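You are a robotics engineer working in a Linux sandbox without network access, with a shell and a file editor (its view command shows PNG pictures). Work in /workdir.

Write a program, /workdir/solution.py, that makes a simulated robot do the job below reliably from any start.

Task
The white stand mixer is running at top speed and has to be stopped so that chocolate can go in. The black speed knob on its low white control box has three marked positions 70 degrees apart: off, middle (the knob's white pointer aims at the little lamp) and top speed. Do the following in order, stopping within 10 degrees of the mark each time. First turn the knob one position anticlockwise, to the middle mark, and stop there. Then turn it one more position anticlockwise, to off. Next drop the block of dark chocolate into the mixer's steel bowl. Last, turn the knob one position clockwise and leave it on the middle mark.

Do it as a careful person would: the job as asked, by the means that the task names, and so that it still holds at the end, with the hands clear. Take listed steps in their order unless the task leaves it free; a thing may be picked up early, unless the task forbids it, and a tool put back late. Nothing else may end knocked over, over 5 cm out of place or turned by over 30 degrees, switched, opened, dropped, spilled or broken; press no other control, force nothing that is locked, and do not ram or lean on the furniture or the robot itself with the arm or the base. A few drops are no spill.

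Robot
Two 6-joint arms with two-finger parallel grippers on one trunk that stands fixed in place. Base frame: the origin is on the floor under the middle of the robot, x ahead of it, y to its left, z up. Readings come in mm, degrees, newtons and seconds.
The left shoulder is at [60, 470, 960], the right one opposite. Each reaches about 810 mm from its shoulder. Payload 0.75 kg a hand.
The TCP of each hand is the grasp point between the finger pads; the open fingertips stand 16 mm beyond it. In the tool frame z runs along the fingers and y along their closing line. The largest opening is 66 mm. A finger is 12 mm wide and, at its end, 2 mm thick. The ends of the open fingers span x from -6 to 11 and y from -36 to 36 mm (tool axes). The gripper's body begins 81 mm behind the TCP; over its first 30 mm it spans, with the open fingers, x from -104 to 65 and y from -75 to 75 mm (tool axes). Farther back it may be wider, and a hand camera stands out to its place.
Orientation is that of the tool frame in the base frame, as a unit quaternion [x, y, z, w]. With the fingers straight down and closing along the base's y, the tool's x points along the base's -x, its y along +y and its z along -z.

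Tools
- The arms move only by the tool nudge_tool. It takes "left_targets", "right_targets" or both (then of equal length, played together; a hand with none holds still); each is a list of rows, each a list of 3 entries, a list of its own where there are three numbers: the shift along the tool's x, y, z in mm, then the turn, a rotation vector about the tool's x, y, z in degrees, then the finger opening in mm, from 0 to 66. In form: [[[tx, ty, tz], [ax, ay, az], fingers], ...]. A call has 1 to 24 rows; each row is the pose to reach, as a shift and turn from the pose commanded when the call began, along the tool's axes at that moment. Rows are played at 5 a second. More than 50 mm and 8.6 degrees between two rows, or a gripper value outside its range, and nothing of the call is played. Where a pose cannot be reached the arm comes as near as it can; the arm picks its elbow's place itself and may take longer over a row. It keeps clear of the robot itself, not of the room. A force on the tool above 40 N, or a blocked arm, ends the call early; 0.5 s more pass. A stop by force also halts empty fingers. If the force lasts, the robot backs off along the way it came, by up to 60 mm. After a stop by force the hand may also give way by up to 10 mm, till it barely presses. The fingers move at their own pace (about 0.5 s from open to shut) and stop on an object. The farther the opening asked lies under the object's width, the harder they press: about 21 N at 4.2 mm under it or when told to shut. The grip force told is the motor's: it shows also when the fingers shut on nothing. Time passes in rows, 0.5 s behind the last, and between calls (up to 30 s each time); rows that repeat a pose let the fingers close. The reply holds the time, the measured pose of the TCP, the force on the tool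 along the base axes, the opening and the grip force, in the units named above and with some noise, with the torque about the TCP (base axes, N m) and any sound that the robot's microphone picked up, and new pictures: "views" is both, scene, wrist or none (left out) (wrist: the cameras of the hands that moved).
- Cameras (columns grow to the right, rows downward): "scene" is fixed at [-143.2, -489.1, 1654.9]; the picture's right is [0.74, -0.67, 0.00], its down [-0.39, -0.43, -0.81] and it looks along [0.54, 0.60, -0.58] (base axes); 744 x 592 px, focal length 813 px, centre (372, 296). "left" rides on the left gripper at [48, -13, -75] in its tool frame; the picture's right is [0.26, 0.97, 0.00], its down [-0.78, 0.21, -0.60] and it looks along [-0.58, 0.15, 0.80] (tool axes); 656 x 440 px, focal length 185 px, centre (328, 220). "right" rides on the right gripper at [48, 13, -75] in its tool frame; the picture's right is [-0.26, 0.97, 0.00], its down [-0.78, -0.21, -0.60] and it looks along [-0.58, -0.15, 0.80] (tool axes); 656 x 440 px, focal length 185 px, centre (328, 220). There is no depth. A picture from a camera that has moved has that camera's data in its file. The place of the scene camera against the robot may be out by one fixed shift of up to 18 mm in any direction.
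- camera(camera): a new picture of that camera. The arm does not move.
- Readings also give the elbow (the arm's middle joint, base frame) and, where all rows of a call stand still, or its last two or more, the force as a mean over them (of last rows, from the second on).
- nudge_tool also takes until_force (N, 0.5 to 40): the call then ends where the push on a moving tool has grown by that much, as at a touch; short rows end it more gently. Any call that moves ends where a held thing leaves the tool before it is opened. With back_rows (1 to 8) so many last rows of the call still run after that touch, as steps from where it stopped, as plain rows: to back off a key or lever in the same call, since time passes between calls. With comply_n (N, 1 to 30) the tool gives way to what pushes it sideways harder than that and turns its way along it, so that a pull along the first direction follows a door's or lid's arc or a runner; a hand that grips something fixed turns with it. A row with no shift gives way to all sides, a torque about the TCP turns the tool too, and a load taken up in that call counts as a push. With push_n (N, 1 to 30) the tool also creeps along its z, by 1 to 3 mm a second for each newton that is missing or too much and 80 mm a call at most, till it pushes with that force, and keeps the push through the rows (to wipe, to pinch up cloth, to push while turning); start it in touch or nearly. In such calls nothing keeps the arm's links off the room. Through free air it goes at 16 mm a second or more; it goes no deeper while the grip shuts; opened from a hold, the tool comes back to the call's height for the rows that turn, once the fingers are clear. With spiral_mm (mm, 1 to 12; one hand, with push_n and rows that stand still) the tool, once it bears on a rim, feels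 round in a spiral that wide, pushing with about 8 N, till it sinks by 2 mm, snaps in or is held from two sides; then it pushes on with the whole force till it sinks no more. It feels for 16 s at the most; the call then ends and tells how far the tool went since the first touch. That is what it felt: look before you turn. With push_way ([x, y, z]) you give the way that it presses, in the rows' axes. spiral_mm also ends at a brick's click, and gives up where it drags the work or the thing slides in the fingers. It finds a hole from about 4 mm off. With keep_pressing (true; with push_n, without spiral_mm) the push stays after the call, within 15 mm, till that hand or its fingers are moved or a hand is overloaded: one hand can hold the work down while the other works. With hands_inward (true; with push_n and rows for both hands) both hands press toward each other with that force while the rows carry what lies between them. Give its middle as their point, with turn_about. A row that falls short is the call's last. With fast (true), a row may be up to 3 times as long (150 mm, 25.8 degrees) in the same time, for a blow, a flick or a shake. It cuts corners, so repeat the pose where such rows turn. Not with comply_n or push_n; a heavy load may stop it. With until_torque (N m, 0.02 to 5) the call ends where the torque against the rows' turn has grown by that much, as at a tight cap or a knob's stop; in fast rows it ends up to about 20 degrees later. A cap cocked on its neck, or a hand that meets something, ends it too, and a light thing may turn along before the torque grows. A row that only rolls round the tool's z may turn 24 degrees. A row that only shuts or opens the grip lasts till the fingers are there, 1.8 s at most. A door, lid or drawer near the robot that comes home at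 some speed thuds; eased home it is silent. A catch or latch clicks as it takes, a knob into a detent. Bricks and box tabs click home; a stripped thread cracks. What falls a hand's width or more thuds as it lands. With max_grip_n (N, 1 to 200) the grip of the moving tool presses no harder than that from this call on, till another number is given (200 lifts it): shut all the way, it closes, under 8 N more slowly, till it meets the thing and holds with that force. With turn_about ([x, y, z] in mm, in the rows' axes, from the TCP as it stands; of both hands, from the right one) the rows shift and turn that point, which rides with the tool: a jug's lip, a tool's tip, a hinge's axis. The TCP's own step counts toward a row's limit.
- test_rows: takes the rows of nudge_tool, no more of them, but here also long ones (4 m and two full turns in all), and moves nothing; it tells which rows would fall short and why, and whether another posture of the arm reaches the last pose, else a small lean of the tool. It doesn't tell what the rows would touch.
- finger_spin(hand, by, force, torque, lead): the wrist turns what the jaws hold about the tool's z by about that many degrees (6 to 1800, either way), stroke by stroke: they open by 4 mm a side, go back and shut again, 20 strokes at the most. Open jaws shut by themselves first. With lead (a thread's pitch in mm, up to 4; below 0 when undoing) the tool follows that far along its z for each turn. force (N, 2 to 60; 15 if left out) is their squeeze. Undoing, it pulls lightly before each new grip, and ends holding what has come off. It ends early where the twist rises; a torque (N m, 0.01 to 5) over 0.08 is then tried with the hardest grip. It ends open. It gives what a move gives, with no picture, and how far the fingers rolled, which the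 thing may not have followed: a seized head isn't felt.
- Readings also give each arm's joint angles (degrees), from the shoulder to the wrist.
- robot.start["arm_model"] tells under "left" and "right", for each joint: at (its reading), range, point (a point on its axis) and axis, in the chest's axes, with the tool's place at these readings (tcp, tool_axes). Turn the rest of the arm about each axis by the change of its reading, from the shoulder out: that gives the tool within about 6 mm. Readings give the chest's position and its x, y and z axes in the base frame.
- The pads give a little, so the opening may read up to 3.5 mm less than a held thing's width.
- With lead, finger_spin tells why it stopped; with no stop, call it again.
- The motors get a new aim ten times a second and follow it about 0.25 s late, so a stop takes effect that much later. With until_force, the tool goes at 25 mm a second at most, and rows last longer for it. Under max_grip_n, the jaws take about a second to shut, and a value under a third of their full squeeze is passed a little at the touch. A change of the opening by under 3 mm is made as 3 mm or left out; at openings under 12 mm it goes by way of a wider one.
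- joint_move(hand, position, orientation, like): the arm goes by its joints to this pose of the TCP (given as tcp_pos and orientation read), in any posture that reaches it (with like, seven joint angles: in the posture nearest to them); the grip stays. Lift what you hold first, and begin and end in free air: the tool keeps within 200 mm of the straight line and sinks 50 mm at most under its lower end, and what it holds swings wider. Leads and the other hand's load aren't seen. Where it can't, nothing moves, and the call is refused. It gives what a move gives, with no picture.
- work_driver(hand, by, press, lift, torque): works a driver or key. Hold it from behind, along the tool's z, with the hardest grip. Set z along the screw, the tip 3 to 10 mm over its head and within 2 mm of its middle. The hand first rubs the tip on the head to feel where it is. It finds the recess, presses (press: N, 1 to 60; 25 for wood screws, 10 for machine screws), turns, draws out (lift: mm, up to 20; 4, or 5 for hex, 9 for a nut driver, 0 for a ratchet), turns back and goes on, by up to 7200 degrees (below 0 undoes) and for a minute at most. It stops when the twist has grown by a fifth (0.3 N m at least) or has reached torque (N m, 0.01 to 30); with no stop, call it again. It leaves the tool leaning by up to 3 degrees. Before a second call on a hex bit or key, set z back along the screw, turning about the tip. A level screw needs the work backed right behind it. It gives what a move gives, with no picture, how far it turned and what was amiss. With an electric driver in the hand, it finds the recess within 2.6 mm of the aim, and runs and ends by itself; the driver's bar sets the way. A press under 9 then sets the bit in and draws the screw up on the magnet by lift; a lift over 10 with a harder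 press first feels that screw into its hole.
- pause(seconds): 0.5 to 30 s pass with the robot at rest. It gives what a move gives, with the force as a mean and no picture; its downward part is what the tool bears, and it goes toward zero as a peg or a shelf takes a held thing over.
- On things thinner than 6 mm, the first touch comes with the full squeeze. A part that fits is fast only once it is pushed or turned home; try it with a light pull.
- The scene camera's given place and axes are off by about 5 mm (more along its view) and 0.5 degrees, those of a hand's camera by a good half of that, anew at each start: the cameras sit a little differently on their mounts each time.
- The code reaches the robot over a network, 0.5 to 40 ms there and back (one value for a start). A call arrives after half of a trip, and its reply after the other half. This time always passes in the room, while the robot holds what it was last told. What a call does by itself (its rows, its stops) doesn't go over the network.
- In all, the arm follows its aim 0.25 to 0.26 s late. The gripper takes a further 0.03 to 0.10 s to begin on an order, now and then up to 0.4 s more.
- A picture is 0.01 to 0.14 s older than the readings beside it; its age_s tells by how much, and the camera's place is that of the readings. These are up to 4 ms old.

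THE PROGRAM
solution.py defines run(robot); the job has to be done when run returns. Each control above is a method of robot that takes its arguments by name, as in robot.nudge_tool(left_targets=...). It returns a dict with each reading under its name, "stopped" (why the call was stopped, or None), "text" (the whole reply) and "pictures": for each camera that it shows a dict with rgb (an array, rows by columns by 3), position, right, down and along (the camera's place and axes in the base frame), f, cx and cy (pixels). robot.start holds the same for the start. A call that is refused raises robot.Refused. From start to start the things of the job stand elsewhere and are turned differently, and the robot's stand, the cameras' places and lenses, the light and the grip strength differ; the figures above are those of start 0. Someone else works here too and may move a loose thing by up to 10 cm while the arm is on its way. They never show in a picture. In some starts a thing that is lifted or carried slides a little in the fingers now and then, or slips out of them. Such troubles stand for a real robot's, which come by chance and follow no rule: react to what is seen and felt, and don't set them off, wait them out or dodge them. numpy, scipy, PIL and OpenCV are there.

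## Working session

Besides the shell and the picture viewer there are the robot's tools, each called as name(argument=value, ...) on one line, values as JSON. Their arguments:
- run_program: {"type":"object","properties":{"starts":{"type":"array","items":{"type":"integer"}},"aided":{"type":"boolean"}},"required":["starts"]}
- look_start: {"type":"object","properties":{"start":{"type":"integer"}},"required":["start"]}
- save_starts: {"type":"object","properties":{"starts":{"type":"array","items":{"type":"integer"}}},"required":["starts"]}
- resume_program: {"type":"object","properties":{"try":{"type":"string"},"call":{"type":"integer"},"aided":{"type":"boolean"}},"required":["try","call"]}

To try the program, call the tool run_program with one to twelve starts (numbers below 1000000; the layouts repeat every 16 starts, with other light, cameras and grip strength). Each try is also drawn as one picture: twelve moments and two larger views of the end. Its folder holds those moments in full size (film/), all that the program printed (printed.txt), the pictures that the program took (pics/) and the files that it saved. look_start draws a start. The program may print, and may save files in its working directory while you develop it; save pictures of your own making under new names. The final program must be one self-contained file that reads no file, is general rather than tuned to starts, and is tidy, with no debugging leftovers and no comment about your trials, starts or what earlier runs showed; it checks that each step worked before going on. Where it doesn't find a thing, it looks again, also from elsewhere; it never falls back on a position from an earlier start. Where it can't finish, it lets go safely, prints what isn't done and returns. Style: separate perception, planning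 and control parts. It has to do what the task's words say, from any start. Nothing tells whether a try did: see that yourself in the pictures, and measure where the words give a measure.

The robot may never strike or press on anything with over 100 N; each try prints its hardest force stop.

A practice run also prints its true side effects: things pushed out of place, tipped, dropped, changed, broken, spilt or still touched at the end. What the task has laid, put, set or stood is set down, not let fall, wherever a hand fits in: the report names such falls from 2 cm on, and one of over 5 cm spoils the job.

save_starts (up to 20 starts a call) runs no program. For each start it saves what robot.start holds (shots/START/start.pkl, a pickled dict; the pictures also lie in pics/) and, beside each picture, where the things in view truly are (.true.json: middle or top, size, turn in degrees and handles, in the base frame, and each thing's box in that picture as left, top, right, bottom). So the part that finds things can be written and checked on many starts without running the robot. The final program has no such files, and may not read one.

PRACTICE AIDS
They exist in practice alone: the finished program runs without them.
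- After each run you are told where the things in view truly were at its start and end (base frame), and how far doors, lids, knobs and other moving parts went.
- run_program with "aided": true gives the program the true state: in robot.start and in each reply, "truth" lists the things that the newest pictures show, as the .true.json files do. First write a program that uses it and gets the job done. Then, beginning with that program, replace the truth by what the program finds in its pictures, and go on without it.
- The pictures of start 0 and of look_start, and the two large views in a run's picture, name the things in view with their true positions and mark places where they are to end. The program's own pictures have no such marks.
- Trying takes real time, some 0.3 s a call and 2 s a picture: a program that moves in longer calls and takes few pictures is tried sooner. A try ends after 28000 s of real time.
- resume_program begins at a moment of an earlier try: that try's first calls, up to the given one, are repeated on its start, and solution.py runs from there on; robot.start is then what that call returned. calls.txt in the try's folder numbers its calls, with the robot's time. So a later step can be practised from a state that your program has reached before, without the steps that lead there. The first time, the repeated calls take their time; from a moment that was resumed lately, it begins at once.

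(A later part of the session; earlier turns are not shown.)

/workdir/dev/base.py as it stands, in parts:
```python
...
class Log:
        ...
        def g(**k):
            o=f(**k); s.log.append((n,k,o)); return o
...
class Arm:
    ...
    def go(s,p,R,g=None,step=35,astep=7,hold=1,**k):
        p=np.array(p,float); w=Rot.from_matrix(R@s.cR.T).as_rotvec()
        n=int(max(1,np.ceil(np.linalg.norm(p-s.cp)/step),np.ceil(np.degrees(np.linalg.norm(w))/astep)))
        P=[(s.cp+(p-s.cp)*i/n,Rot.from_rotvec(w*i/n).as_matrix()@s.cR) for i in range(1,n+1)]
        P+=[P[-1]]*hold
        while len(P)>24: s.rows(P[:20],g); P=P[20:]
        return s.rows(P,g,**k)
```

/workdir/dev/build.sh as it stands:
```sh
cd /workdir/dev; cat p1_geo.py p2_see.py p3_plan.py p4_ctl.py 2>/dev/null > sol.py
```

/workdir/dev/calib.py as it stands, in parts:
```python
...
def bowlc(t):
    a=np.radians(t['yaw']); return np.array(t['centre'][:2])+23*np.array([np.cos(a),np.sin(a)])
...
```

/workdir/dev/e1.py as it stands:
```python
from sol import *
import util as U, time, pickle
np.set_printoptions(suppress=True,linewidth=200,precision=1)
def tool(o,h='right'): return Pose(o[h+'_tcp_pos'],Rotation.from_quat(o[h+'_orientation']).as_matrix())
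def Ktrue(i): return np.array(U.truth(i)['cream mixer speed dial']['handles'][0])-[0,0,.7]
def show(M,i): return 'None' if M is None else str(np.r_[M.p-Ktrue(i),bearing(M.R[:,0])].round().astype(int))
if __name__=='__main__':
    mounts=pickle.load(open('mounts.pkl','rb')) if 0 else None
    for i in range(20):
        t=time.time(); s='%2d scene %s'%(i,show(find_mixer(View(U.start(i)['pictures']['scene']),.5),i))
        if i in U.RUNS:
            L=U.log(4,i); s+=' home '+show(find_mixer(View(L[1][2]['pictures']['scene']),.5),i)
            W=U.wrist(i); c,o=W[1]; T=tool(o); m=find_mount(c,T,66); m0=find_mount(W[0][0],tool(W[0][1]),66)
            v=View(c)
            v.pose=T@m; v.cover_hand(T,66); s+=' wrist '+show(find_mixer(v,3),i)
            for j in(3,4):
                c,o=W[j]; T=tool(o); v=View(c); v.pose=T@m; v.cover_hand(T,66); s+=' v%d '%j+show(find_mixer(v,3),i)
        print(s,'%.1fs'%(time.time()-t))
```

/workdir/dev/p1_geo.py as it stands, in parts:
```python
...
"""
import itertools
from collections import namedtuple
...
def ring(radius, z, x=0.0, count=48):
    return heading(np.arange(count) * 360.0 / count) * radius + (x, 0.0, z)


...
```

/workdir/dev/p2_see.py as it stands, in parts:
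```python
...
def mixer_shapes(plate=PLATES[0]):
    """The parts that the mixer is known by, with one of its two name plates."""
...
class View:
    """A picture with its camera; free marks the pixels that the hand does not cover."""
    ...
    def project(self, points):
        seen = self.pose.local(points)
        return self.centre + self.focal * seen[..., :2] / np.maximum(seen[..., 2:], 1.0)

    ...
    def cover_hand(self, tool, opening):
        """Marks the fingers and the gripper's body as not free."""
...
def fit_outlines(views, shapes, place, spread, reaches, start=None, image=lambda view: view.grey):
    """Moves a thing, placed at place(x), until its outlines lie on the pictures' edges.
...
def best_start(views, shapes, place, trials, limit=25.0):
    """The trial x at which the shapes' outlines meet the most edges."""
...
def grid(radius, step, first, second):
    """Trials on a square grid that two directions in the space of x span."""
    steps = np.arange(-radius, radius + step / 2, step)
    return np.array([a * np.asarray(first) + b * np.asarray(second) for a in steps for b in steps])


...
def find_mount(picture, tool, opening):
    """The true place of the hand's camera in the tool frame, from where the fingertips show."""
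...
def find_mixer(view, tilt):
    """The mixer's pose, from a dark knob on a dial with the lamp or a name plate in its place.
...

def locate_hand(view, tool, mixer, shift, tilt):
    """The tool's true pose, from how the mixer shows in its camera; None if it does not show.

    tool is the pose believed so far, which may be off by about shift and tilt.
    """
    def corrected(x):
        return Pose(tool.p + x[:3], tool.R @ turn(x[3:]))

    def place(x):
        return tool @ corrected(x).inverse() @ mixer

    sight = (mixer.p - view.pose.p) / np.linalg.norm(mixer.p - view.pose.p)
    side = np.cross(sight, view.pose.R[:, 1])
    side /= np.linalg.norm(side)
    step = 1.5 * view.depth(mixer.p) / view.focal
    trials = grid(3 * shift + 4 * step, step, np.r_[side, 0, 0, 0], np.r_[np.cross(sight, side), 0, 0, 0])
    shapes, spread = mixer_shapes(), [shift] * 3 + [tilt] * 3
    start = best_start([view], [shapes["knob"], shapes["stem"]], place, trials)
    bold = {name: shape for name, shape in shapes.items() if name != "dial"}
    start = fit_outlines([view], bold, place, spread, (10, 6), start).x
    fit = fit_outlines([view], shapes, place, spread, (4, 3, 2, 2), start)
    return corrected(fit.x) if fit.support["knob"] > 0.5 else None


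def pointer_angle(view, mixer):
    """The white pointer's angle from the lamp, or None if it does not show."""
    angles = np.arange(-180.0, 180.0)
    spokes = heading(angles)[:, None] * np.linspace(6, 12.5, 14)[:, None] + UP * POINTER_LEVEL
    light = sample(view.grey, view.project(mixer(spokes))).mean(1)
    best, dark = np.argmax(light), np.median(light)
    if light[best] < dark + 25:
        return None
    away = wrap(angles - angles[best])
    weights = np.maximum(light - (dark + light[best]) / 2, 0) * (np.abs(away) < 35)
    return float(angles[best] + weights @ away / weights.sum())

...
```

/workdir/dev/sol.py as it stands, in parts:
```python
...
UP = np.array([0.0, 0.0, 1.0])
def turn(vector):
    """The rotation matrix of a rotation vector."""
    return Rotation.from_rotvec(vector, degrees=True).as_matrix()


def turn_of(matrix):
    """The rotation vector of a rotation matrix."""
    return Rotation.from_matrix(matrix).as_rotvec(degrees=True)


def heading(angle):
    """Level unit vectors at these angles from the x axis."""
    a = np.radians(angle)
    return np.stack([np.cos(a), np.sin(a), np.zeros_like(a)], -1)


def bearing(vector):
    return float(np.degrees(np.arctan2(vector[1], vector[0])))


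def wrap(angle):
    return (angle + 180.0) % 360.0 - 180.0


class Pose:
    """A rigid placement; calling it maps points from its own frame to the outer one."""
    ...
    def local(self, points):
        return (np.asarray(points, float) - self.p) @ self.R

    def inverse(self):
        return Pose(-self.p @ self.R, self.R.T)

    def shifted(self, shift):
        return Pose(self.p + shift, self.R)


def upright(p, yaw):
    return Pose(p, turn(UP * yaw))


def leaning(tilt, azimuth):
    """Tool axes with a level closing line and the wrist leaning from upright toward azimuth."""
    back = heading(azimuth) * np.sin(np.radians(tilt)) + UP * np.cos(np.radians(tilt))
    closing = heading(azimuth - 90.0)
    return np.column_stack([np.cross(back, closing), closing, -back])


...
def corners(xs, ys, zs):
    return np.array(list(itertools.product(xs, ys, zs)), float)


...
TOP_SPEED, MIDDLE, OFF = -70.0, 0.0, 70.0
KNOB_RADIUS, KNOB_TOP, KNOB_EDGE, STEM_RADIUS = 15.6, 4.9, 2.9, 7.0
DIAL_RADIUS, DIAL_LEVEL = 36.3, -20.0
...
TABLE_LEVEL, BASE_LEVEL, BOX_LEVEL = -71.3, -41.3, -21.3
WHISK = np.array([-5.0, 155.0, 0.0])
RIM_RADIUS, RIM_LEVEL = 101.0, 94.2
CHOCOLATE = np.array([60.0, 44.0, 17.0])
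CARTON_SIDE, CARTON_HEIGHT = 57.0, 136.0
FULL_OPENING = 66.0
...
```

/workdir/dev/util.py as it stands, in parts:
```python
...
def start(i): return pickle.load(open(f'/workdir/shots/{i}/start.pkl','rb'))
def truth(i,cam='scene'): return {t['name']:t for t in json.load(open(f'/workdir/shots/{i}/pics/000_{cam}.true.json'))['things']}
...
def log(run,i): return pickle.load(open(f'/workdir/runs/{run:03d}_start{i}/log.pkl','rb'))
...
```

```bash
cd /workdir/dev && python3 - <<'E'
import util as U, numpy as np
seen=set()
for i in U.RUNS:
    last={}
    for j,(n,k,o) in enumerate(U.log(4,i)):
        for t in o.get('truth') or []:
            c=np.array(t['centre'])
            if t['name'] in last and np.abs(c-last[t['name']]).max()>2 and 'whisk' not in t['name']: print(i,j,t['name'],last[t['name']],c,'tcp',o['right_tcp_pos'])
            last[t['name']]=c
        if o['stopped']: print(i,j,'STOP',o['stopped'])
        for l in o['text'].split('\n'):
            if not l.startswith(('left_','right_','time','chest','right joints','left joints')) and l[:25] not in seen: seen.add(l[:25]); print(i,j,l[:300])
for i in range(16):
    T=U.truth(i); K=np.array(T['cream mixer speed dial']['centre'][:2]); c=T.get('chocolate block'); k=T.get('single cream carton')
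    print(i,K,c and (np.array(c['centre'][:2])-K,c['yaw']),k and (np.array(k['centre'][:2])-K,k['yaw']))
E
```

```text
4 14 right hand out of reach, approached as far as the arm can: row 11 (row 11: the arm is stretched; short by 8.0 mm and 7.0 degrees)
0 [520. -75.] (array([-111.,  -53.]), -89.0) (array([ -35., -185.]), -90.0)
1 [ 470. -125.] (array([-76., -81.]), 25.0) (array([ -35., -185.]), -90.0)
2 [ 470. -125.] (array([-112.,  -72.]), -84.0) (array([ -35., -185.]), -90.0)
3 [520. -75.] (array([-105.,  -77.]), 170.0) (array([ -35., -185.]), -90.0)
4 [520. -25.] (array([-75., -70.]), -66.0) (array([ -35., -185.]), -90.0)
5 [520. -25.] (array([ -52., -106.]), 17.0) (array([ -35., -185.]), -90.0)
6 [ 520. -125.] (array([-132., -105.]), -63.0) (array([ -35., -185.]), -90.0)
7 [520. -25.] (array([ -65., -104.]), -132.0) (array([ -35., -185.]), -90.0)
8 [520. -75.] (array([-124.,  -32.]), -60.0) (array([ -35., -185.]), -90.0)
9 [ 470. -125.] (array([ -82., -107.]), -154.0) (array([ -35., -185.]), -90.0)
10 [470. -25.] (array([-125.,  -58.]), -69.0) (array([ -35., -185.]), -90.0)
11 [470. -25.] (array([-116.,  -26.]), 40.0) (array([ -35., -185.]), -90.0)
12 [ 570. -125.] (array([-107.,  -53.]), 95.0) (array([ -35., -185.]), -90.0)
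13 [470. -75.] (array([-85., -16.]), -58.0) (array([ -35., -185.]), -90.0)
14 [520. -75.] (array([-114., -128.]), -9.0) (array([ -35., -185.]), -90.0)
15 [470. -75.] (array([-104.,  -21.]), -62.0) (array([ -35., -185.]), -90.0)
```

```bash
cd /workdir/dev && cat > p3_plan.py <<'E'


# ======================================================================================
# Planning (all in the mixer's frame)
# ======================================================================================

class Kinematics:
    """The right arm with its elbow up.  Joints: base, shoulder, elbow and three of the wrist."""

    def __init__(self, start):
        chest = Pose(start["chest position"], np.transpose(start["chest axes"]))
        model = start["arm_model"]["right"]
        chain = chest([model["point"][1], model["point"][3], model["point"][5], model["tcp"]])
        self.shoulder = chain[0]
        self.upper, self.fore, self.hand = np.linalg.norm(np.diff(chain, axis=0), axis=1)

    def wrist(self, pose):
        """The wrist's middle as seen from the shoulder."""
        return pose.p - self.hand * pose.R[:, 2] - self.shoulder

    def joints(self, pose):
        wrist = self.wrist(pose)
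        span = min(np.linalg.norm(wrist), self.upper + self.fore - 0.01)
        at_shoulder = np.arccos((self.upper ** 2 + span ** 2 - self.fore ** 2) / (2 * self.upper * span))
        at_elbow = np.arccos((self.upper ** 2 + self.fore ** 2 - span ** 2) / (2 * self.upper * self.fore))
        lean = np.arctan2(np.hypot(*wrist[:2]), wrist[2]) - at_shoulder
        arm = np.r_[bearing(wrist), np.degrees([lean, np.pi - at_elbow])]
        forearm = Rotation.from_euler("ZY", (arm[0], arm[1] + arm[2]), degrees=True)
        return np.r_[arm, (forearm.inv() * Rotation.from_matrix(pose.R)).as_euler("ZYZ", degrees=True)]

    def pose(self, q):
        upper = Rotation.from_euler("ZY", q[:2], degrees=True)
        forearm = Rotation.from_euler("ZY", (q[0], q[1] + q[2]), degrees=True)
        tool = forearm * Rotation.from_euler("ZYZ", q[3:], degrees=True)
        reach = upper.apply(UP * self.upper) + forearm.apply(UP * self.fore) + tool.apply(UP * self.hand)
        return Pose(self.shoulder + reach, tool.as_matrix())

    def reaches(self, pose):
        """Whether the arm gets there, not quite stretched and with its wrist bent."""
        if not 200 < np.linalg.norm(self.wrist(pose)) < self.upper + self.fore - 14:
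            return False
        q = self.joints(pose)
        return q[1] < 76 and abs(q[3]) < 120 and 14 < q[4] < 120 and abs(q[5]) < 165


def skin(first, second, pitch):
    """Points on the surface of a body between two rectangles (x0, x1, y0, y1, z)."""
    layers = np.linspace(first, second, int(abs(first[4] - second[4]) / pitch) + 2)
    points = []
    for k, (x0, x1, y0, y1, z) in enumerate(layers):
        xs, ys = (np.linspace(a, b, int((b - a) / pitch) + 2) for a, b in ((x0, x1), (y0, y1)))
        layer = corners(xs, ys, (z,))
        on_edge = np.isin(layer[:, 0], xs[[0, -1]]) | np.isin(layer[:, 1], ys[[0, -1]])
        points.append(layer if k in (0, len(layers) - 1) else layer[on_edge])
    return np.vstack(points)


def hand_points(opening):
    """Points on the hand's surface in the tool frame: fingers, rail, cameras and wrist."""
    h = opening / 2
    side = np.vstack([skin((-2.5, 7.5, h, h + 2, 16), (-12, 14, h, h + 14, -14), 10),
                      skin((-12, 14, h, h + 14, -14), (-18, 33, h, h + 24, -50), 15),
                      skin((-18, 33, h, h + 24, -50), (-17, 25, h, h + 25, -81), 15),
                      skin((-17, 21, 40, 75, -81), (-17, 21, 40, 75, -108), 12)])
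    return np.vstack([side, side * (1, -1, 1),
                      skin((-26, 32, -40, 40, -81), (-26, 32, -40, 40, -108), 20),
                      skin((-106, -26, -22, 22, -97), (-106, -26, -22, 22, -140), 16),
                      skin((32, 65, 3, 25, -70), (32, 65, 3, 25, -92), 12),
                      skin((-32, 32, -34, 34, -108), (-32, 32, -34, 34, -235), 24)])


def chocolate_points():
    x, y, z = CHOCOLATE / 2
    return skin((-x, x, -y, y, -z), (-x, x, -y, y, z), 12)


def to_box(points, low, high):
    """The distance to a box; below zero inside it."""
    out = np.maximum(np.asarray(low) - points, points - np.asarray(high))
    return np.linalg.norm(np.maximum(out, 0), axis=-1) + np.minimum(out.max(-1), 0)


def to_post(points, axis, radius, bottom, top):
    """The distance to an upright cylinder."""
    away = np.hypot(points[..., 0] - axis[0], points[..., 1] - axis[1])
    return to_box(np.stack([away, points[..., 2]], -1), (-radius, bottom), (radius, top))


class World:
    """What the hand has to keep clear of, and what the arm reaches."""

    LOW_PARTS = [((-48, -45, TABLE_LEVEL), (90, 45, DIAL_LEVEL)),  # control box
                 ((-125, 45, TABLE_LEVEL), (235, 265, BASE_LEVEL))]  # base
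    HIGH_PARTS = [((125, 85, BASE_LEVEL), (225, 215, 200)),  # column
                  ((-85, 93, 199), (225, 217, 304)),  # head
                  ((-132, 112, 245), (-85, 198, 263))]  # the head's handle

    def __init__(self, kinematics, mixer):
        self.kinematics = kinematics
        self.mixer = mixer
        self.bowl = WHISK.copy()  # a point on the bowl's axis, at level 0
        self.handle = None  # the bearing of the bowl's handle, if it is known to be on this side
        self.carton = None  # the pose of the carton's foot

    def reaches(self, pose):
        return self.kinematics.reaches(self.mixer @ pose)

    def to_bowl(self, points):
        away, z = np.hypot(*np.moveaxis(points - self.bowl, -1, 0)[:2]), points[..., 2]
        wall = np.interp(z, (BASE_LEVEL, -21, 9, RIM_LEVEL), (63, 86, 98, RIM_RADIUS))
        gap = np.hypot(away - wall, np.maximum(z - RIM_LEVEL, 0)) - 3
        if self.handle is None:
            return gap
        return np.minimum(gap, to_box(upright(self.bowl, self.handle).local(points), (100, -6, 6), (149, 6, 86)))

    def to_whisk(self, points):
        return np.minimum.reduce([to_post(points, WHISK, 36, 176, 199), to_post(points, WHISK, 7, 70, 176),
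                                  to_post(points, WHISK, 36, BASE_LEVEL, 70)])

    def to_tall(self, points):
        """The distance to everything but the table and the control box with its knob."""
        gaps = [self.to_bowl(points), self.to_whisk(points)]
        gaps += [to_box(points, *part) for part in self.HIGH_PARTS + self.LOW_PARTS[1:]]
        if self.carton is not None:
            half = CARTON_SIDE / 2
            gaps.append(to_box(self.carton.local(points), (-half, -half, 0), (half, half, CARTON_HEIGHT)))
        return np.minimum.reduce(gaps)

    def to_low(self, points):
        """The distance to the control box and its knob."""
        return np.minimum(to_box(points, *self.LOW_PARTS[0]), to_post(points, (0, 0), KNOB_RADIUS, DIAL_LEVEL, KNOB_TOP))

    def clearance(self, poses, points):
        """The least gap between these points of the tool, at these poses, and anything."""
        placed = np.array([pose(points) for pose in poses])
        return min(self.to_tall(placed).min(), self.to_low(placed).min(), placed[..., 2].min() - TABLE_LEVEL)


def between(first, last, pitch=20.0, swing=5.0):
    """Poses from just after first to last, at most pitch and swing apart."""
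    twist = turn_of(last.R @ first.R.T)
    count = int(max(np.linalg.norm(last.p - first.p) / pitch, np.linalg.norm(twist) / swing)) + 1
    return [Pose(first.p + (last.p - first.p) * t, turn(twist * t) @ first.R) for t in np.arange(1, count + 1) / count]


def through(stops, **steps):
    return [pose for first, last in zip(stops, stops[1:]) for pose in between(first, last, **steps)]


def plan_route(world, first, last, points, wanted=25.0):
    """Poses from first to last by the plainest way that is clear, else by the clearest way."""
    wanted = min(wanted, world.clearance([first, last], points) - 1)
    ways = [[first, last]]
    for level, back in itertools.product((0, 110, 160, 210, 260), ((0, 0), (0, -50), (-50, -50), (-100, -110))):
        raised = [Pose((*(pose.p[:2] + back), max(pose.p[2], level)), pose.R) for pose in (first, last)]
        ways += [[first, raised[0], last], [first, raised[1], last], [first, *raised, last]]
    ways.sort(key=lambda way: sum(np.linalg.norm(b.p - a.p) for a, b in zip(way, way[1:])))
    best, best_gap = None, min(wanted, 4.0)
    for way in ways:
        poses = through(way)
        gap = world.clearance(poses, points)
        if gap > best_gap and all(world.reaches(pose) for pose in poses[2:]):
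            best, best_gap = poses, gap
            if gap >= wanted:
                break
    return best


def within_reach(world, pose):
    """The pose, drawn toward the shoulder as far as the arm needs it."""
    inward = world.mixer.local(world.kinematics.shoulder) - pose.p
    inward *= (1, 1, 0) / np.linalg.norm(inward[:2])
    drawn = (pose.shifted(inward * step) for step in range(0, 200, 5))
    return next((trial for trial in drawn if world.reaches(trial)), pose)


# ---- turning the knob ----------------------------------------------------------------

KNOB_OPENING = 48.0
KNOB_GRIP = np.array([2.5, 0.0, 4.0])  # the point of the tool that lies on the knob's axis

Stroke = namedtuple("Stroke", "tilt first last gap")


def at_knob(tilt, azimuth, above=0.0):
    """The tool's pose around the knob, or this far back along its way in."""
    axes = leaning(tilt, azimuth)
    return Pose(-axes @ KNOB_GRIP - above * leaning(tilt / 2, azimuth)[:, 2], axes)


def plan_stroke(world, sweep):
    """How to hold the knob to turn it by sweep, or by a part of that where room is short."""
    points = hand_points(KNOB_OPENING)
    body = points[:, 2] < -30
    tilts, azimuths = np.arange(25.0, 56.0, 5.0), np.arange(-220.0, 1.0, 2.5)

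    def gap(pose):
        if not world.reaches(pose):
            return -np.inf
        placed = pose(points)
        return min(world.to_tall(placed).min(), world.to_low(placed[body]).min() + 5)

    held = np.array([[gap(at_knob(tilt, azimuth)) for azimuth in azimuths] for tilt in tilts])
    way_in = np.full(held.shape, -np.inf)
    for i, j in zip(*np.nonzero(held > 0)):
        way_in[i, j] = min(gap(at_knob(tilts[i], azimuths[j], above)) for above in (25, 50, 75))
    best = None
    for parts, enough in ((1, 11.0), (2, 9.0), (3, 3.0)):
        steps, options = int(np.ceil(abs(sweep) / parts / 2.5)), []
        for i, j in itertools.product(range(len(tilts)), range(len(azimuths) - steps)):
            room = min(held[i, j:j + steps + 1].min(), way_in[i, j], way_in[i, j + steps])
            middle = (azimuths[j] + azimuths[j + steps]) / 2
            merit = min(room, 24) - 0.15 * abs(tilts[i] - 35) - 0.03 * abs(middle + 115)
            options.append((merit, Stroke(tilts[i], middle - sweep / parts / 2, middle + sweep / parts / 2, room)))
        best = max(options)[1]
        if best.gap >= enough:
            return best
    return None


# ---- taking and dropping the chocolate -----------------------------------------------

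PINCH = np.array([2.5, 0.0, 9.0])  # the point of the tool that comes over the chocolate's middle

Grasp = namedtuple("Grasp", "pose opening width way_out gap")


def plan_grasp(world, chocolate):
    """How to take the chocolate by two of its sides, and the way to come and go."""
    floor = chocolate(chocolate_points())[:, 2].min()
    options = []
    for side, twist, tilt, lean in itertools.product(
            range(4), (0, -12, 12, -24, 24), (-25, -12, 0, 15, 30, 40, 50), (0, -6, 6, -12, 12)):
        width = CHOCOLATE[1 - side % 2]
        opening = min(width + 18 + 0.3 * abs(twist), FULL_OPENING)
        azimuth = bearing(chocolate.R[:, 0]) + 90 * side + twist
        cost = (20 * (side % 2) + 0.25 * abs(twist) + 0.6 * abs(lean) + 0.1 * abs(tilt - 12)
                + 0.03 * abs(wrap(azimuth + 135)))
        if side % 2 == 0 or twist == lean == 0:
            options.append((cost, width, opening, turn(heading(azimuth) * lean) @ leaning(tilt, azimuth)))
    best, best_merit = None, -np.inf
    for cost, width, opening, axes in sorted(options, key=lambda option: option[0]):
        if 18 - cost <= best_merit:
            break
        points = hand_points(opening)
        tips = points[:, 2] > -5
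        pose = Pose(chocolate.p - axes @ PINCH, axes)
        pose = pose.shifted(UP * (floor + 2.5 - pose(points[tips])[:, 2].min()))
        if not world.reaches(pose):
            continue
        for share in (0.5, 1.0, 0.0):
            way_out = UP * (1 - share) - axes[:, 2] * share
            way_out /= way_out[2]
            poses = [pose.shifted(way_out * height) for height in (0, 20, 40, 60, 80)]
            placed = np.array([step(points) for step in poses])
            gaps = np.minimum(world.to_tall(placed), world.to_low(placed))
            gap = min(gaps[:, ~tips].min(), 2 * gaps[:, tips].min(), placed[:, ~tips, 2].min() - TABLE_LEVEL + 5)
            if gap > 2 and min(gap, 18) - cost > best_merit and world.reaches(poses[-1]):
                best, best_merit = Grasp(pose, opening, width, way_out, gap), min(gap, 18) - cost
    return best


Drop = namedtuple("Drop", "outside over release gap")


def plan_drop(world, held):
    """Poses beside the bowl, over it and in its mouth, for the chocolate held at this pose."""
    load = held(chocolate_points())
    points = np.vstack([hand_points(FULL_OPENING), load])
    options = []
    for tilt, azimuth in itertools.product((40, 50, 60, 70), range(-180, -69, 10)):
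        axes = leaning(tilt, azimuth)
        around = (load - held.p) @ axes.T
        for angle, radius in itertools.product(range(-225, 1, 15), (35, 45, 55)):
            middle = world.bowl + heading(float(angle)) * radius + UP * (RIM_LEVEL + 18 - around[:, 2].min())
            inside = RIM_RADIUS - np.linalg.norm((middle + around - world.bowl)[:, :2], axis=1).max()
            falling = np.linalg.norm((middle - WHISK)[:2])
            if inside > 12 and falling > 45:
                merit = 0.5 * min(inside, 25) + 0.25 * min(falling, 75) - 0.1 * abs(tilt - 55)
                options.append((merit, Pose(middle - axes @ held.p, axes), heading(float(azimuth))))
    best, best_merit = None, -np.inf
    for merit, over, back in sorted(options, key=lambda option: -option[0]):
        if merit + 18 <= best_merit:
            break
        outside = over.shifted(110 * back + 15 * UP)
        if merit + min(world.clearance([over], points), 18) <= best_merit or not world.reaches(over):
            continue
        gap = world.clearance([outside, *between(outside, over)], points)
        if gap > 6 and merit + min(gap, 18) > best_merit and world.reaches(outside):
            best, best_merit = Drop(outside, over, over, gap), merit + min(gap, 18)
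    if best is None:
        return None
    for depth in range(5, 75, 5):
        lower = best.over.shifted(-UP * depth)
        if not world.reaches(lower) or world.clearance([lower], points) < 13:
            break
        best = best._replace(release=lower)
    return best
E
sh build.sh; cat > e3.py <<'E'
from e1 import *
import calib
def trueworld(i):
    T=U.truth(i); K=Ktrue(i); w=World(Kinematics(U.start(i)),Pose(K)); b=T['cream mixer bowl']
    w.bowl=np.r_[calib.bowlc(b)-K[:2],0]; w.handle=b['yaw']+180; w.carton=upright((-35,-185,TABLE_LEVEL),0)
    c=T['chocolate block']; return w,upright(np.array(c['centre'])-K+[0,0,.5],c['yaw'])
def ta(P):
    b=-P.R[:,2]; return 't%d az%d'%(np.degrees(np.arccos(b[2])),bearing(P.R[:,1])+90-360*(bearing(P.R[:,1])>0))
if __name__=='__main__':
  for i in range(16):
    w,c=trueworld(i); t=time.time(); s=plan_stroke(w,70); t1=time.time(); g=plan_grasp(w,c); t2=time.time()
    d=g and plan_drop(w,g.pose.inverse()@c); t3=time.time()
    print(i,'bowl',w.bowl[:2].round(),'h%d'%wrap(w.handle),'| S',s and np.round(s).tolist(),'| G',g and '%s lean %d tw %d w%d gap %d'%(ta(g.pose),np.degrees(g.pose.R[2,1]),(bearing(g.pose.R[:,1])-bearing(c.R[:,1])+45)%90-45,g.width,g.gap),'| D',d and '%s %s dz%d gap %d q5 %d'%(ta(d.over),d.release.p.round(),d.over.p[2]-d.release.p[2],d.gap,w.kinematics.joints(w.mixer@d.over)[4]),'%.1f %.1f %.1f'%(t1-t,t2-t1,t3-t2))
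E
python3 e3.py
```

```text
0 bowl [-22. 146.] h74 | S [45.0, -145.0, -75.0, 15.0] | G t14 az-89 lean 0 tw 0 w44 gap 14 | D t70 az-120 [-54.  90. 143.] dz5 gap 18 q5 14 1.1 0.1 0.3
1 bowl [-12. 140.] h69 | S [35.0, -122.0, -52.0, 17.0] | G t29 az-167 lean 0 tw -12 w44 gap 20 | D t59 az-70 [-48.  93. 120.] dz25 gap 18 q5 77 1.4 0.2 0.4
2 bowl [ -3. 170.] h-50 | S [35.0, -150.0, -80.0, 33.0] | G t14 az-84 lean 0 tw 0 w44 gap 22 | D None 1.7 0.0 2.9
3 bowl [-28. 148.] h107 | S [45.0, -142.0, -72.0, 18.0] | G t14 az-190 lean 0 tw 0 w44 gap 27 | D t70 az-140 [-67. 110. 123.] dz25 gap 16 q5 17 1.1 0.0 0.6
4 bowl [ -0. 182.] h-58 | S [35.0, -162.0, -92.0, 28.0] | G t14 az-90 lean 0 tw -24 w44 gap 14 | D None 1.2 1.2 0.8
5 bowl [  6. 151.] h-151 | S [45.0, -152.0, -82.0, 20.0] | G t50 az-187 lean 0 tw -24 w44 gap 5 | D t70 az-90 [-42. 115. 125.] dz15 gap 16 q5 53 1.0 2.6 0.8
6 bowl [ 22. 146.] h143 | S [40.0, -138.0, -68.0, 25.0] | G t0 az-63 lean 0 tw 0 w44 gap 30 | D t70 az-109 [ 58.  99. 124.] dz25 gap 18 q5 42 1.4 0.0 0.8
7 bowl [-12. 146.] h117 | S [50.0, -148.0, -78.0, 15.0] | G t13 az-108 lean -5 tw 24 w44 gap 13 | D t70 az-100 [-13.  78. 121.] dz35 gap 13 q5 44 1.0 2.1 0.9
8 bowl [-31. 160.] h-101 | S [50.0, -108.0, -72.0, 15.0] | G t16 az-60 lean -5 tw 0 w44 gap 17 | D t70 az-170 [-96. 143. 121.] dz30 gap 20 q5 62 0.9 0.2 0.6
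9 bowl [  6. 147.] h77 | S [35.0, -128.0, -58.0, 25.0] | G t40 az-178 lean 0 tw -24 w44 gap 18 | D t59 az-80 [ 30. 100. 117.] dz25 gap 19 q5 75 1.5 0.9 0.6
10 bowl [  6. 134.] h166 | S [35.0, -110.0, -75.0, 22.0] | G t14 az-69 lean 0 tw 0 w44 gap 25 | D t59 az-90 [  6.  81. 118.] dz30 gap 17 q5 60 1.2 0.0 0.2
11 bowl [ 16. 182.] h-93 | S [45.0, -138.0, -68.0, 17.0] | G t14 az-140 lean 0 tw 0 w44 gap 27 | D None 1.4 0.0 1.0
12 bowl [  9. 164.] h-125 | S [35.0, -125.0, -90.0, 24.0] | G t29 az-97 lean 0 tw -12 w44 gap 17 | D t70 az-109 [ 29. 116. 148.] dz0 gap 6 q5 44 0.9 0.2 0.9
13 bowl [ 22. 152.] h-148 | S [35.0, -148.0, -78.0, 25.0] | G t14 az-214 lean 0 tw 24 w44 gap 3 | D t59 az-100 [ 48.  97. 127.] dz25 gap 18 q5 54 1.5 4.2 0.6
14 bowl [  9. 198.] h-91 | S [40.0, -145.0, -75.0, 23.0] | G t29 az-189 lean 0 tw 0 w44 gap 24 | D None 1.6 0.1 1.2
15 bowl [ -5. 129.] h133 | S [35.0, -105.0, -70.0, 17.0] | G t12 az-62 lean -11 tw 0 w44 gap 15 | D t70 az-90 [ 11.  61. 123.] dz30 gap 20 q5 56 1.3 2.3 0.2
```

```bash
cd /workdir/dev && python3 - <<'E'
s=open('p3_plan.py').read()
a=s.index("Stroke = namedtuple"); b=s.index("# ---- taking and dropping")
s=s[:a]+'''PERCH = 70.0  # how far back from the knob the hand comes and goes

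Hold = namedtuple("Hold", "tilt azimuth lean")
Stroke = namedtuple("Stroke", "first last gap")


def at_knob(hold, back=0.0):
    """The tool's pose around the knob, or this far back on its way in, where it tilts less."""
    tilt = hold.tilt - max(hold.tilt - 38, 0) * back / PERCH
    axes = turn(heading(hold.azimuth) * hold.lean) @ leaning(tilt, hold.azimuth)
    way_out = -leaning(20, hold.azimuth)[:, 2]
    return Pose(way_out * back + UP * 0.15 * abs(hold.lean) - axes @ KNOB_GRIP, axes)


def stroke_poses(stroke):
    count = int(abs(stroke.last.azimuth - stroke.first.azimuth) / 3.5) + 2
    return [at_knob(Hold(*hold)) for hold in np.linspace(stroke.first, stroke.last, count)]


def plan_stroke(world, sweep):
    """How to hold the knob to turn it by sweep, or by a part of that where room is short."""
    points = hand_points(KNOB_OPENING)
    body = points[:, 2] < -30
    tilts, azimuths, leans = np.arange(25.0, 71.0, 5.0), np.arange(-200.0, -20.0, 2.5), (0.0, 8.0)

    @functools.cache
    def gap(i, j, lean, back):
        pose = at_knob(Hold(tilts[i], azimuths[j], lean), back)
        if not world.reaches(pose):
            return -np.inf
        placed = pose(points)
        return min(world.to_tall(placed).min(), world.to_low(placed[body]).min() + 5)

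    for parts, enough in ((1, 8.0), (2, 8.0), (3, 3.0)):
        steps = int(np.ceil(abs(sweep) / parts / 2.5))
        best, best_merit = None, -np.inf
        for lean, i, k, j in itertools.product(leans, range(len(tilts)), range(len(tilts)), range(len(azimuths) - steps)):
            middle = azimuths[j] + 1.25 * steps
            cost = (0.1 * abs((tilts[i] + tilts[k]) / 2 - 35) + 0.15 * abs(tilts[i] - tilts[k]) + 0.5 * lean
                    + 0.03 * abs(middle + 115))
            needed = max(enough, best_merit + cost)
            if needed >= 20 or abs(tilts[i] - tilts[k]) > 1.5 * steps:
                continue
            checks = [(round(i + (k - i) * n / steps), j + n, lean, 0.0) for n in range(steps + 1)]
            checks += [(*end[:3], PERCH * share) for end in (checks[0], checks[-1]) for share in (0.3, 0.6, 1.0)]
            if all(gap(*check) > needed for check in checks):
                room, half = min(gap(*check) for check in checks), abs(sweep) / parts / 2
                ends = [Hold(tilts[i], middle - half, lean), Hold(tilts[k], middle + half, lean)]
                best, best_merit = Stroke(*(ends if sweep > 0 else ends[::-1]), room), min(room, 20) - cost
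        if best:
            return best
    return None


'''+s[b:]
a=s.index("    options = []\n    for tilt, azimuth in itertools.product((40"); b=s.index("    best, best_merit = None, -np.inf\n    for merit, over")
s=s[:a]+'''    spots = world.bowl + np.vstack([ring(radius, RIM_LEVEL + 15, count=36) for radius in range(36, 80, 7)])
    from_whisk = np.linalg.norm((spots - WHISK)[:, :2], axis=1)
    options = []
    for tilt, azimuth in itertools.product((50, 60, 70, 80), range(-180, -59, 10)):
        axes = leaning(tilt, azimuth)
        around = (load - held.p) @ axes.T
        inside = RIM_RADIUS - np.linalg.norm((spots[:, None] + around - world.bowl)[..., :2], axis=-1).max(1)
        merits = 0.7 * np.minimum(inside, 22) + 0.3 * np.minimum(from_whisk, 65) - 0.1 * abs(tilt - 55)
        for k in np.nonzero((inside > 9) & (from_whisk > 35) & (spots[:, 1] < WHISK[1] + 30))[0]:
            over = Pose(spots[k] - UP * around[:, 2].min() - axes @ held.p, axes)
            options.append((merits[k], over, heading(float(azimuth))))
'''+s[b:]
s=s.replace("if merit + min(world.clearance([over], points), 18) <= best_merit or not world.reaches(over):","if not world.reaches(over) or world.clearance([over], points) <= max(best_merit - merit, 6):")
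s=s.replace("if merit + 18 <= best_merit:","if merit + 16 <= best_merit:").replace("merit + min(gap, 18) > best_merit and world.reaches(outside)","merit + min(gap, 16) > best_merit and world.reaches(outside)").replace("Drop(outside, over, over, gap), merit + min(gap, 18)","Drop(outside, over, over, gap), merit + min(gap, 16)")
s=s.replace("world.clearance([lower], points) < 13","world.clearance([lower], points) < 11")
open('p3_plan.py','w').write(s)
s=open('p1_geo.py').read().replace("import itertools","import functools\nimport itertools"); open('p1_geo.py','w').write(s)
s=open('e3.py').read().replace("s and np.round(s).tolist()","s and np.r_[s.first,s.last[:2],s.gap].round().astype(int).tolist()").replace("d.release.p.round()","d.release.p.round().astype(int)").replace("w.bowl[:2].round()","w.bowl[:2].round().astype(int)"); open('e3.py','w').write(s)
E
sh build.sh; python3 e3.py
```

```text
0 bowl [-22 146] h74 | S [45, -148, 0, 45, -78, 14] | G t14 az-89 lean 0 tw 0 w44 gap 14 | D t59 az-109 [-42  91 115] dz30 gap 17 q5 36 1.2 0.1 0.2
1 bowl [-12 140] h69 | S [35, -120, 0, 35, -50, 18] | G t29 az-167 lean 0 tw -12 w44 gap 20 | D t70 az-60 [-46  99 125] dz20 gap 15 q5 87 0.5 0.2 0.2
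2 bowl [ -3 170] h-50 | S [35, -150, 0, 35, -80, 33] | G t14 az-84 lean 0 tw 0 w44 gap 22 | D t80 az-180 [-77 170 130] dz15 gap 13 q5 74 0.2 0.0 2.0
3 bowl [-28 148] h107 | S [45, -148, 0, 45, -78, 16] | G t14 az-190 lean 0 tw 0 w44 gap 27 | D t59 az-109 [-48  94 115] dz30 gap 17 q5 35 0.8 0.0 0.4
4 bowl [  0 182] h-58 | S [35, -160, 0, 35, -90, 31] | G t14 az-90 lean 0 tw -24 w44 gap 14 | D t80 az-109 [-64 150 151] dz0 gap 6 q5 18 0.2 1.3 0.3
5 bowl [  6 151] h-151 | S [50, -158, 0, 50, -88, 19] | G t50 az-187 lean 0 tw -24 w44 gap 5 | D t80 az-100 [ 13  92 131] dz10 gap 16 q5 42 0.6 2.6 0.3
6 bowl [ 22 146] h143 | S [35, -145, 0, 35, -75, 20] | G t0 az-63 lean 0 tw 0 w44 gap 30 | D t70 az-109 [ 52 100 121] dz25 gap 17 q5 40 0.3 0.1 0.5
7 bowl [-12 146] h117 | S [50, -158, 0, 50, -88, 11] | G t13 az-108 lean -5 tw 24 w44 gap 13 | D t70 az-109 [-25  77 123] dz30 gap 16 q5 29 1.1 2.1 0.3
8 bowl [-31 160] h-101 | S [50, -112, 0, 50, -78, 13] | G t16 az-60 lean -5 tw 0 w44 gap 17 | D t70 az-140 [-78 119 118] dz30 gap 16 q5 19 1.5 0.3 0.4
9 bowl [  6 147] h77 | S [35, -135, 0, 35, -65, 21] | G t40 az-178 lean 0 tw -24 w44 gap 18 | D t59 az-90 [ 27 102 114] dz25 gap 16 q5 61 0.3 0.9 0.3
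10 bowl [  6 134] h166 | S [45, -130, 8, 45, -60, 14] | G t14 az-69 lean 0 tw 0 w44 gap 25 | D t59 az-90 [  6  83 115] dz30 gap 17 q5 60 1.4 0.0 0.3
11 bowl [ 16 182] h-93 | S [40, -140, 0, 40, -70, 16] | G t14 az-140 lean 0 tw 0 w44 gap 27 | D t80 az-109 [ 56 136 145] dz0 gap 6 q5 26 0.8 0.0 0.4
12 bowl [  9 164] h-125 | S [35, -128, 0, 35, -92, 20] | G t29 az-97 lean 0 tw -12 w44 gap 17 | D t70 az-109 [ 38 117 125] dz20 gap 10 q5 46 1.1 0.2 0.9
13 bowl [ 22 152] h-148 | S [35, -150, 0, 35, -80, 23] | G t14 az-214 lean 0 tw 24 w44 gap 3 | D t70 az-100 [ 45 100 125] dz25 gap 16 q5 45 0.2 3.9 0.3
14 bowl [  9 198] h-91 | S [35, -150, 0, 35, -80, 22] | G t29 az-189 lean 0 tw 0 w44 gap 24 | D None 0.3 0.1 0.2
15 bowl [ -5 129] h133 | S [45, -125, 8, 45, -55, 8] | G t12 az-62 lean -11 tw 0 w44 gap 15 | D t50 az-109 [ -8  75 113] dz40 gap 16 q5 47 1.2 2.1 0.3
```

```bash
cd /workdir/dev && python3 - <<'E'
s=open('p2_see.py').read()
a=s.index("def locate_hand"); b=s.index("def pointer_angle")
s=s[:a]+'''def locate_hand(view, tool, shift, tilt):
    """The tool's true pose, from how the mixer shows in its camera; None if it does not show.

    The view and tool are in the mixer's frame as believed so far, off by about shift and tilt.
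    """
    def corrected(x):
        return Pose(tool.p + x[:3], tool.R @ turn(x[3:]))

    def place(x):
        return tool @ corrected(x).inverse()

    distance = np.linalg.norm(view.pose.p)
    side = np.cross(view.pose.p, UP)
    side /= np.linalg.norm(side)
    step = 1.5 * distance / view.focal
    trials = grid(3 * shift + 4 * step, step, np.r_[side, 0, 0, 0], np.r_[np.cross(view.pose.p / distance, side), 0, 0, 0])
    shapes, spread = mixer_shapes(), [shift] * 3 + [tilt] * 3
    start = best_start([view], [shapes["knob"], shapes["stem"]], place, trials)
    bold = {name: shape for name, shape in shapes.items() if name != "dial"}
    start = fit_outlines([view], bold, place, spread, (8, 5), start).x
    fit = fit_outlines([view], shapes, place, spread, (4, 3, 2, 2), start)
    return corrected(fit.x) if fit.support["knob"] > 0.5 else None


'''+s[b:]
s=s.replace("def pointer_angle(view, mixer):","def pointer_angle(view):").replace("view.project(mixer(spokes))","view.project(spokes)")
open('p2_see.py','w').write(s)
s=open('p3_plan.py').read()
s=s.replace('''            over = Pose(spots[k] - UP * around[:, 2].min() - axes @ held.p, axes)
            options.append((merits[k], over, heading(float(azimuth))))''','''            for higher in (0, 10):
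                over = Pose(spots[k] + UP * (higher - around[:, 2].min()) - axes @ held.p, axes)
                options.append((merits[k] - 0.1 * higher, over, heading(float(azimuth))))''').replace("(from_whisk > 35)","(from_whisk > 28)")
open('p3_plan.py','w').write(s)
E
cat > p4_ctl.py <<'E'


# ======================================================================================
# Control
# ======================================================================================

class Unfinished(Exception):
    """The job cannot be carried on."""


class Halted(Exception):
    """A move was stopped before its end."""


class Arm:
    """Moves the right hand through true poses in the base frame, and takes its pictures.

    Friction makes each joint trail its command by an angle that depends on the way it turns,
    so the commands lead by that angle; the angle is learnt further from every free move.
    """

    LEADS = ((-0.2, -2.1, -0.4, 0.4, -0.4, -0.4), (0.0, 0.05, 0.4, 0.7, 0.1, 0.1))  # joint falling, rising
    SHOULDER_SAG = -0.004  # more lead for each mm that the wrist is farther out than 450 mm

    def __init__(self, robot):
        self.robot = robot
        self.kinematics = Kinematics(robot.start)
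        self.leads = np.array(self.LEADS)
        self.rising = np.ones(6, int)
        self.shift, self.bend = np.zeros(3), np.eye(3)  # from the read pose to the true one
        self.opening = FULL_OPENING
        self.take(robot.start)
        self.command = self.read
        self.given_mount = self.mount = self.read.inverse() @ View(robot.start["pictures"]["right"]).pose

    def take(self, reply):
        self.read = Pose(reply["right_tcp_pos"], Rotation.from_quat(reply["right_orientation"]).as_matrix())
        self.width = reply["right_grip_width"]

    @property
    def pose(self):
        return Pose(self.read.p + self.shift, self.read.R @ self.bend)

    def correct(self, true):
        """Takes note of where the tool truly is now."""
        self.shift, self.bend = true.p - self.read.p, self.read.R.T @ true.R

    def led(self, pose):
        """The command that brings the joints to this read pose."""
        lead = self.leads[self.rising, np.arange(6)]
        lead[1] += self.SHOULDER_SAG * (np.hypot(*self.kinematics.wrist(pose)[:2]) - 450)
        return self.kinematics.pose(self.kinematics.joints(pose) + lead)

    def play(self, commands):
        """Sends commanded poses as rows; a stop leaves the command where the arm has come to."""
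        for first in range(0, len(commands), 24):
            part = commands[first:first + 24]
            steps = [self.command.inverse() @ pose for pose in part]
            reply = self.robot.nudge_tool(right_targets=[[s.p.tolist(), turn_of(s.R).tolist(), self.opening] for s in steps])
            self.take(reply)
            self.command = part[-1]
            if reply["stopped"] or "out of reach" in reply["text"]:
                self.command = self.read
                raise Halted(reply["stopped"] or "out of reach")

    def follow(self, poses, free=True):
        """Moves through the poses; free tells that the hand touches nothing."""
        anchor, driven = self.kinematics.joints(self.read), np.zeros(6, bool)
        commands = [self.command]
        for true in poses:
            pose = Pose(true.p - self.shift, true.R @ self.bend.T)
            goal = self.kinematics.joints(pose)
            moves = np.abs(goal - anchor) > 0.08
            self.rising = np.where(moves, goal > anchor, self.rising)
            anchor, driven = np.where(moves, goal, anchor), driven | moves
            commands += between(commands[-1], self.led(pose), 45.0, 8.0)
        self.play(commands[1:] + commands[-1:])
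        if free:
            miss = np.clip(goal - self.kinematics.joints(self.read), -1, 1) * driven
            self.leads[self.rising, np.arange(6)] += 0.9 * miss
            self.leads[1 - self.rising, np.arange(6)] += 0.4 * miss

    def settle(self, goal, within):
        """Corrects the last few millimetres."""
        for _ in range(3):
            if np.linalg.norm(self.pose.p - goal.p) > within:
                self.follow([goal])

    def grip(self, opening):
        """Sets the opening, which is kept through later moves, and tells what it has come to."""
        self.opening = float(opening)
        self.play([self.command] * 2)
        return self.width

    def picture(self):
        """A picture of the hand's camera; the readings are brought up to its moment."""
        picture = self.robot.camera(camera="right")["pictures"]["right"]
        self.read = View(picture).pose @ self.given_mount.inverse()
        return picture

    def view(self, picture, frame):
        """The picture just taken, with its camera placed in this frame."""
        view, tool = View(picture), frame.inverse() @ self.pose
        view.pose = tool @ self.mount
        view.cover_hand(tool, self.width)
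        return view


class Job:
    """The steps of the job, each checked before the next begins."""

    # High above the space before the robot, in the base frame: place, tilt and azimuth.
    SEARCH = [((300, -420, 1180), 35, -125), ((300, -290, 1230), 25, -135), ((330, -400, 1240), 30, -105),
              ((270, -400, 1240), 30, -160)]
    # Looks at the bowl and at the table beside the control box, in the mixer's frame.
    BOWL_LOOKS = [((-45, -85, 190), 32, -108), ((-115, -35, 175), 35, -135)]
    TABLE_LOOKS = [((-95, -95, 170), 8, -135), ((-150, -20, 170), 8, -135), ((-60, -190, 180), 8, -150),
                   ((-20, -60, 170), 12, -115)]

    def __init__(self, robot):
        self.robot = robot
        self.arm = Arm(robot)
        self.world = None
        self.load = None  # the pose of the held chocolate in the tool frame

    # ---- moving and looking ----------------------------------------------------------

    @property
    def tool(self):
        return self.world.mixer.inverse() @ self.arm.pose

    def move(self, poses, within=None, free=True):
        poses = [self.world.mixer @ pose for pose in poses]
        self.arm.follow(poses, free)
        if within:
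            self.arm.settle(poses[-1], within)

    def travel(self, goal, within=None):
        points = hand_points(self.arm.width)
        if self.load is not None:
            points = np.vstack([points, self.load(chocolate_points())])
        route = plan_route(self.world, self.tool, goal, points)
        if route is None:
            raise Unfinished("there is no clear way for the hand")
        self.move(route, within)

    def look(self, shift=3.0, tilt=1.0):
        """A view from the hand, and whether the mixer in it has told the hand's true pose."""
        picture = self.arm.picture()
        true = locate_hand(self.arm.view(picture, self.world.mixer), self.tool, shift, tilt)
        if true is not None:
            self.arm.correct(self.world.mixer @ true)
        return self.arm.view(picture, self.world.mixer), true is not None

    def look_from(self, place, tilt, azimuth, **doubt):
        self.travel(within_reach(self.world, Pose(place, leaning(tilt, azimuth))))
        return self.look(**doubt)

    # ---- finding the things ----------------------------------------------------------

    def find_the_mixer(self):
        arm, pictures = self.arm, [self.robot.start["pictures"]["right"]]
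        for place, tilt, azimuth in self.SEARCH:
            arm.follow(between(arm.pose, Pose(place, leaning(tilt, azimuth)), 30.0, 6.0))
            pictures.append(arm.picture())
            lightest = dict(pictures[-1], rgb=np.max([picture["rgb"] for picture in pictures], 0))
            arm.mount = find_mount(lightest, arm.read, arm.width) or arm.mount
            in_scene = find_mixer(View(self.robot.camera(camera="scene")["pictures"]["scene"]), 0.5)
            seen = in_scene or find_mixer(arm.view(pictures[-1], Pose()), 3.0)
            if seen is None:
                continue
            self.world = World(arm.kinematics, upright(seen.p, bearing(seen.R[:, 0])))
            place, tilt, azimuth = self.BOWL_LOOKS[0]
            self.travel(within_reach(self.world, Pose(np.add(place, (0, -20, 10)), leaning(tilt, azimuth))))
            near = find_mixer(arm.view(arm.picture(), Pose()), 3.0)
            if near is not None:
                self.world.mixer = upright(near.p, bearing((in_scene or near).R[:, 0]))
                return
        raise Unfinished("the mixer was not found")

    def survey(self):
        """Finds the bowl with its handle and the carton."""
        views = [self.look_from(*look, shift=5.0, tilt=2.5)[0] for look in self.BOWL_LOOKS + self.TABLE_LOOKS[:1]]
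        self.see_things(views)
        return views

    # ---- the knob --------------------------------------------------------------------

    def read_pointer(self, hold):
        """Backs off above the knob and reads its angle."""
        for azimuth in (hold.azimuth, -115.0, -140.0):
            self.travel(within_reach(self.world, at_knob(Hold(30.0, azimuth, 0.0), 95.0)))
            view, located = self.look()
            angle = pointer_angle(view) if located else None
            if angle is not None:
                return angle
        raise Unfinished("the knob's pointer cannot be seen")

    def make_stroke(self, stroke):
        self.arm.grip(KNOB_OPENING)
        self.travel(at_knob(stroke.first, PERCH))
        self.look()
        self.move(between(self.tool, at_knob(stroke.first, 35.0), 12.0), within=4.0)
        self.look(shift=2.0, tilt=0.7)
        self.move(between(self.tool, at_knob(stroke.first), 8.0), within=1.8)
        if abs(self.arm.grip(0) - 2 * KNOB_RADIUS) < 4:
            self.move(stroke_poses(stroke)[1:], free=False)
            hold = stroke.last
        else:
            hold = stroke.first
        self.arm.grip(KNOB_OPENING)
        self.move(through([self.tool, at_knob(hold, 35.0), at_knob(hold, PERCH)], pitch=12.0))
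        return hold

    def set_knob(self, mark):
        """Turns the knob to a mark, lets go of it and sees that it is there."""
        hold = Hold(30.0, -115.0, 0.0)
        for _ in range(8):
            sweep = mark - self.read_pointer(hold)
            if abs(sweep) < 4.5:
                return
            stroke = plan_stroke(self.world, sweep)
            if stroke is None:
                raise Unfinished("there is no room to turn the knob")
            hold = self.make_stroke(stroke)
        raise Unfinished("the knob does not come to its mark")

    # ---- the chocolate ---------------------------------------------------------------

    def pick(self, chocolate):
        grasp = plan_grasp(self.world, chocolate)
        self.arm.grip(grasp.opening)
        self.travel(grasp.pose.shifted(80 * grasp.way_out))
        self.look()
        self.move(between(self.tool, grasp.pose.shifted(32 * grasp.way_out), 12.0), within=3.0)
        self.look()
        self.move(between(self.tool, grasp.pose, 8.0), within=2.0)
        self.arm.grip(0)
        self.load = self.tool.inverse() @ chocolate
        self.move(between(self.tool, grasp.pose.shifted(80 * grasp.way_out), 12.0))

    def drop(self):
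        drop = plan_drop(self.world, self.load)
        if drop is None:
            raise Unfinished("no drop")
        self.travel(drop.outside, within=5.0)
        self.arm.picture()
        self.move(between(self.tool, drop.over, 12.0), within=3.0)
        self.arm.picture()
        self.move(between(self.tool, drop.release, 8.0))
        self.robot.camera(camera="scene")
        self.arm.grip(FULL_OPENING)
        self.load = None
        self.move(through([self.tool, drop.over, drop.outside], pitch=12.0))
E
cat > p5_aid.py <<'E'

import pickle
class Log:
    def __init__(s,robot):
        s.r=robot; s.log=[('start',{},robot.start,None)]; s.start=robot.start; s.Refused=robot.Refused; s.job=None; s.truth={}
        s.see(robot.start)
    def see(s,o): s.truth.update({t['name']:t for t in o.get('truth') or []})
    def __getattr__(s,n):
        f=getattr(s.r,n)
        def g(**k):
            o=f(**k); s.see(o); j=s.job; a=j.arm
            s.log.append((n,k,o,dict(shift=a.shift,bend=a.bend,mount=(a.mount.p,a.mount.R),gm=(a.given_mount.p,a.given_mount.R),mixer=j.world and (j.world.mixer.p,j.world.mixer.R),width=a.width,tag=getattr(j,'tag','')))); return o
        return g
    def note(s,**k): s.log.append(('note',k,{},None))
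    def dump(s): pickle.dump(s.log,open('log.pkl','wb'))
class Aided(Job):
    def K(s): return np.array(s.robot.truth['cream mixer speed dial']['handles'][0])-[0,0,.7]
    def see_things(s,views):
        T=s.robot.truth; b=T['cream mixer bowl']; w=s.world
        w.bowl=(np.array(b['centre'])+23*heading(b['yaw'])-s.K())*[1,1,0]; w.handle=b['yaw']+180
        c=T['single cream carton']; w.carton=upright((*(c['centre']-s.K())[:2],TABLE_LEVEL),c['yaw'])
    def move(s,poses,within=None,free=True):
        Job.move(s,poses,within,free); s.robot.note(err=s.tool.p-poses[-1].p,rot=turn_of(s.tool.R@poses[-1].R.T),within=within,free=free)
    def read_pointer(s,hold):
        s.tag='pointer'; a=Job.read_pointer(s,hold); s.tag=''; print('ptr %.1f/%.1f'%(a,70-s.robot.truth['cream mixer speed dial']['now']),end=' '); return a
    def make_stroke(s,st):
        s.tag='stroke'; h=Job.make_stroke(s,st); s.tag=''; return h
def run(robot):
    r=Log(robot); j=r.job=Aided(r)
    try:
        j.find_the_mixer(); j.tag='survey'; j.survey(); j.set_knob(MIDDLE); j.set_knob(OFF)
        j.tag='survey'; j.survey(); c=r.truth['chocolate block']; j.tag='pick'
        j.pick(upright(np.array(c['centre'])-j.K()+[0,0,.5],c['yaw'])); print('w',j.arm.width,end=' '); j.tag='drop'; j.drop()
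        j.tag='inside'; j.look_from((-20,-30,200),45,-108); robot.camera(camera='scene'); print('choc',r.truth['chocolate block']['centre'],end=' ')
        j.tag='survey'; j.survey(); j.set_knob(MIDDLE); j.look_from(*j.BOWL_LOOKS[0]); r.pause(seconds=5)
    except (Unfinished,Halted) as e: print('FAIL',j.tag,repr(e))
    finally: r.dump()
E
sh build.sh; cat sol.py p5_aid.py > ../solution.py; python3 e3.py | cut -d'|' -f1,4 | sed -n '3p;5p;12p;13p;15p'
```

```text
2 bowl [ -3 170] h-50 | D t80 az-180 [-77 170 130] dz15 gap 13 q5 74 0.2 0.0 3.8
4 bowl [  0 182] h-58 | D t80 az-109 [-64 150 151] dz0 gap 6 q5 18 0.2 1.3 0.8
11 bowl [ 16 182] h-93 | D t80 az-109 [ 56 136 145] dz0 gap 6 q5 26 0.9 0.0 0.9
12 bowl [  9 164] h-125 | D t70 az-109 [ 38 117 125] dz20 gap 10 q5 46 1.3 0.3 2.7
14 bowl [  9 198] h-91 | D None 0.3 0.1 0.7
```

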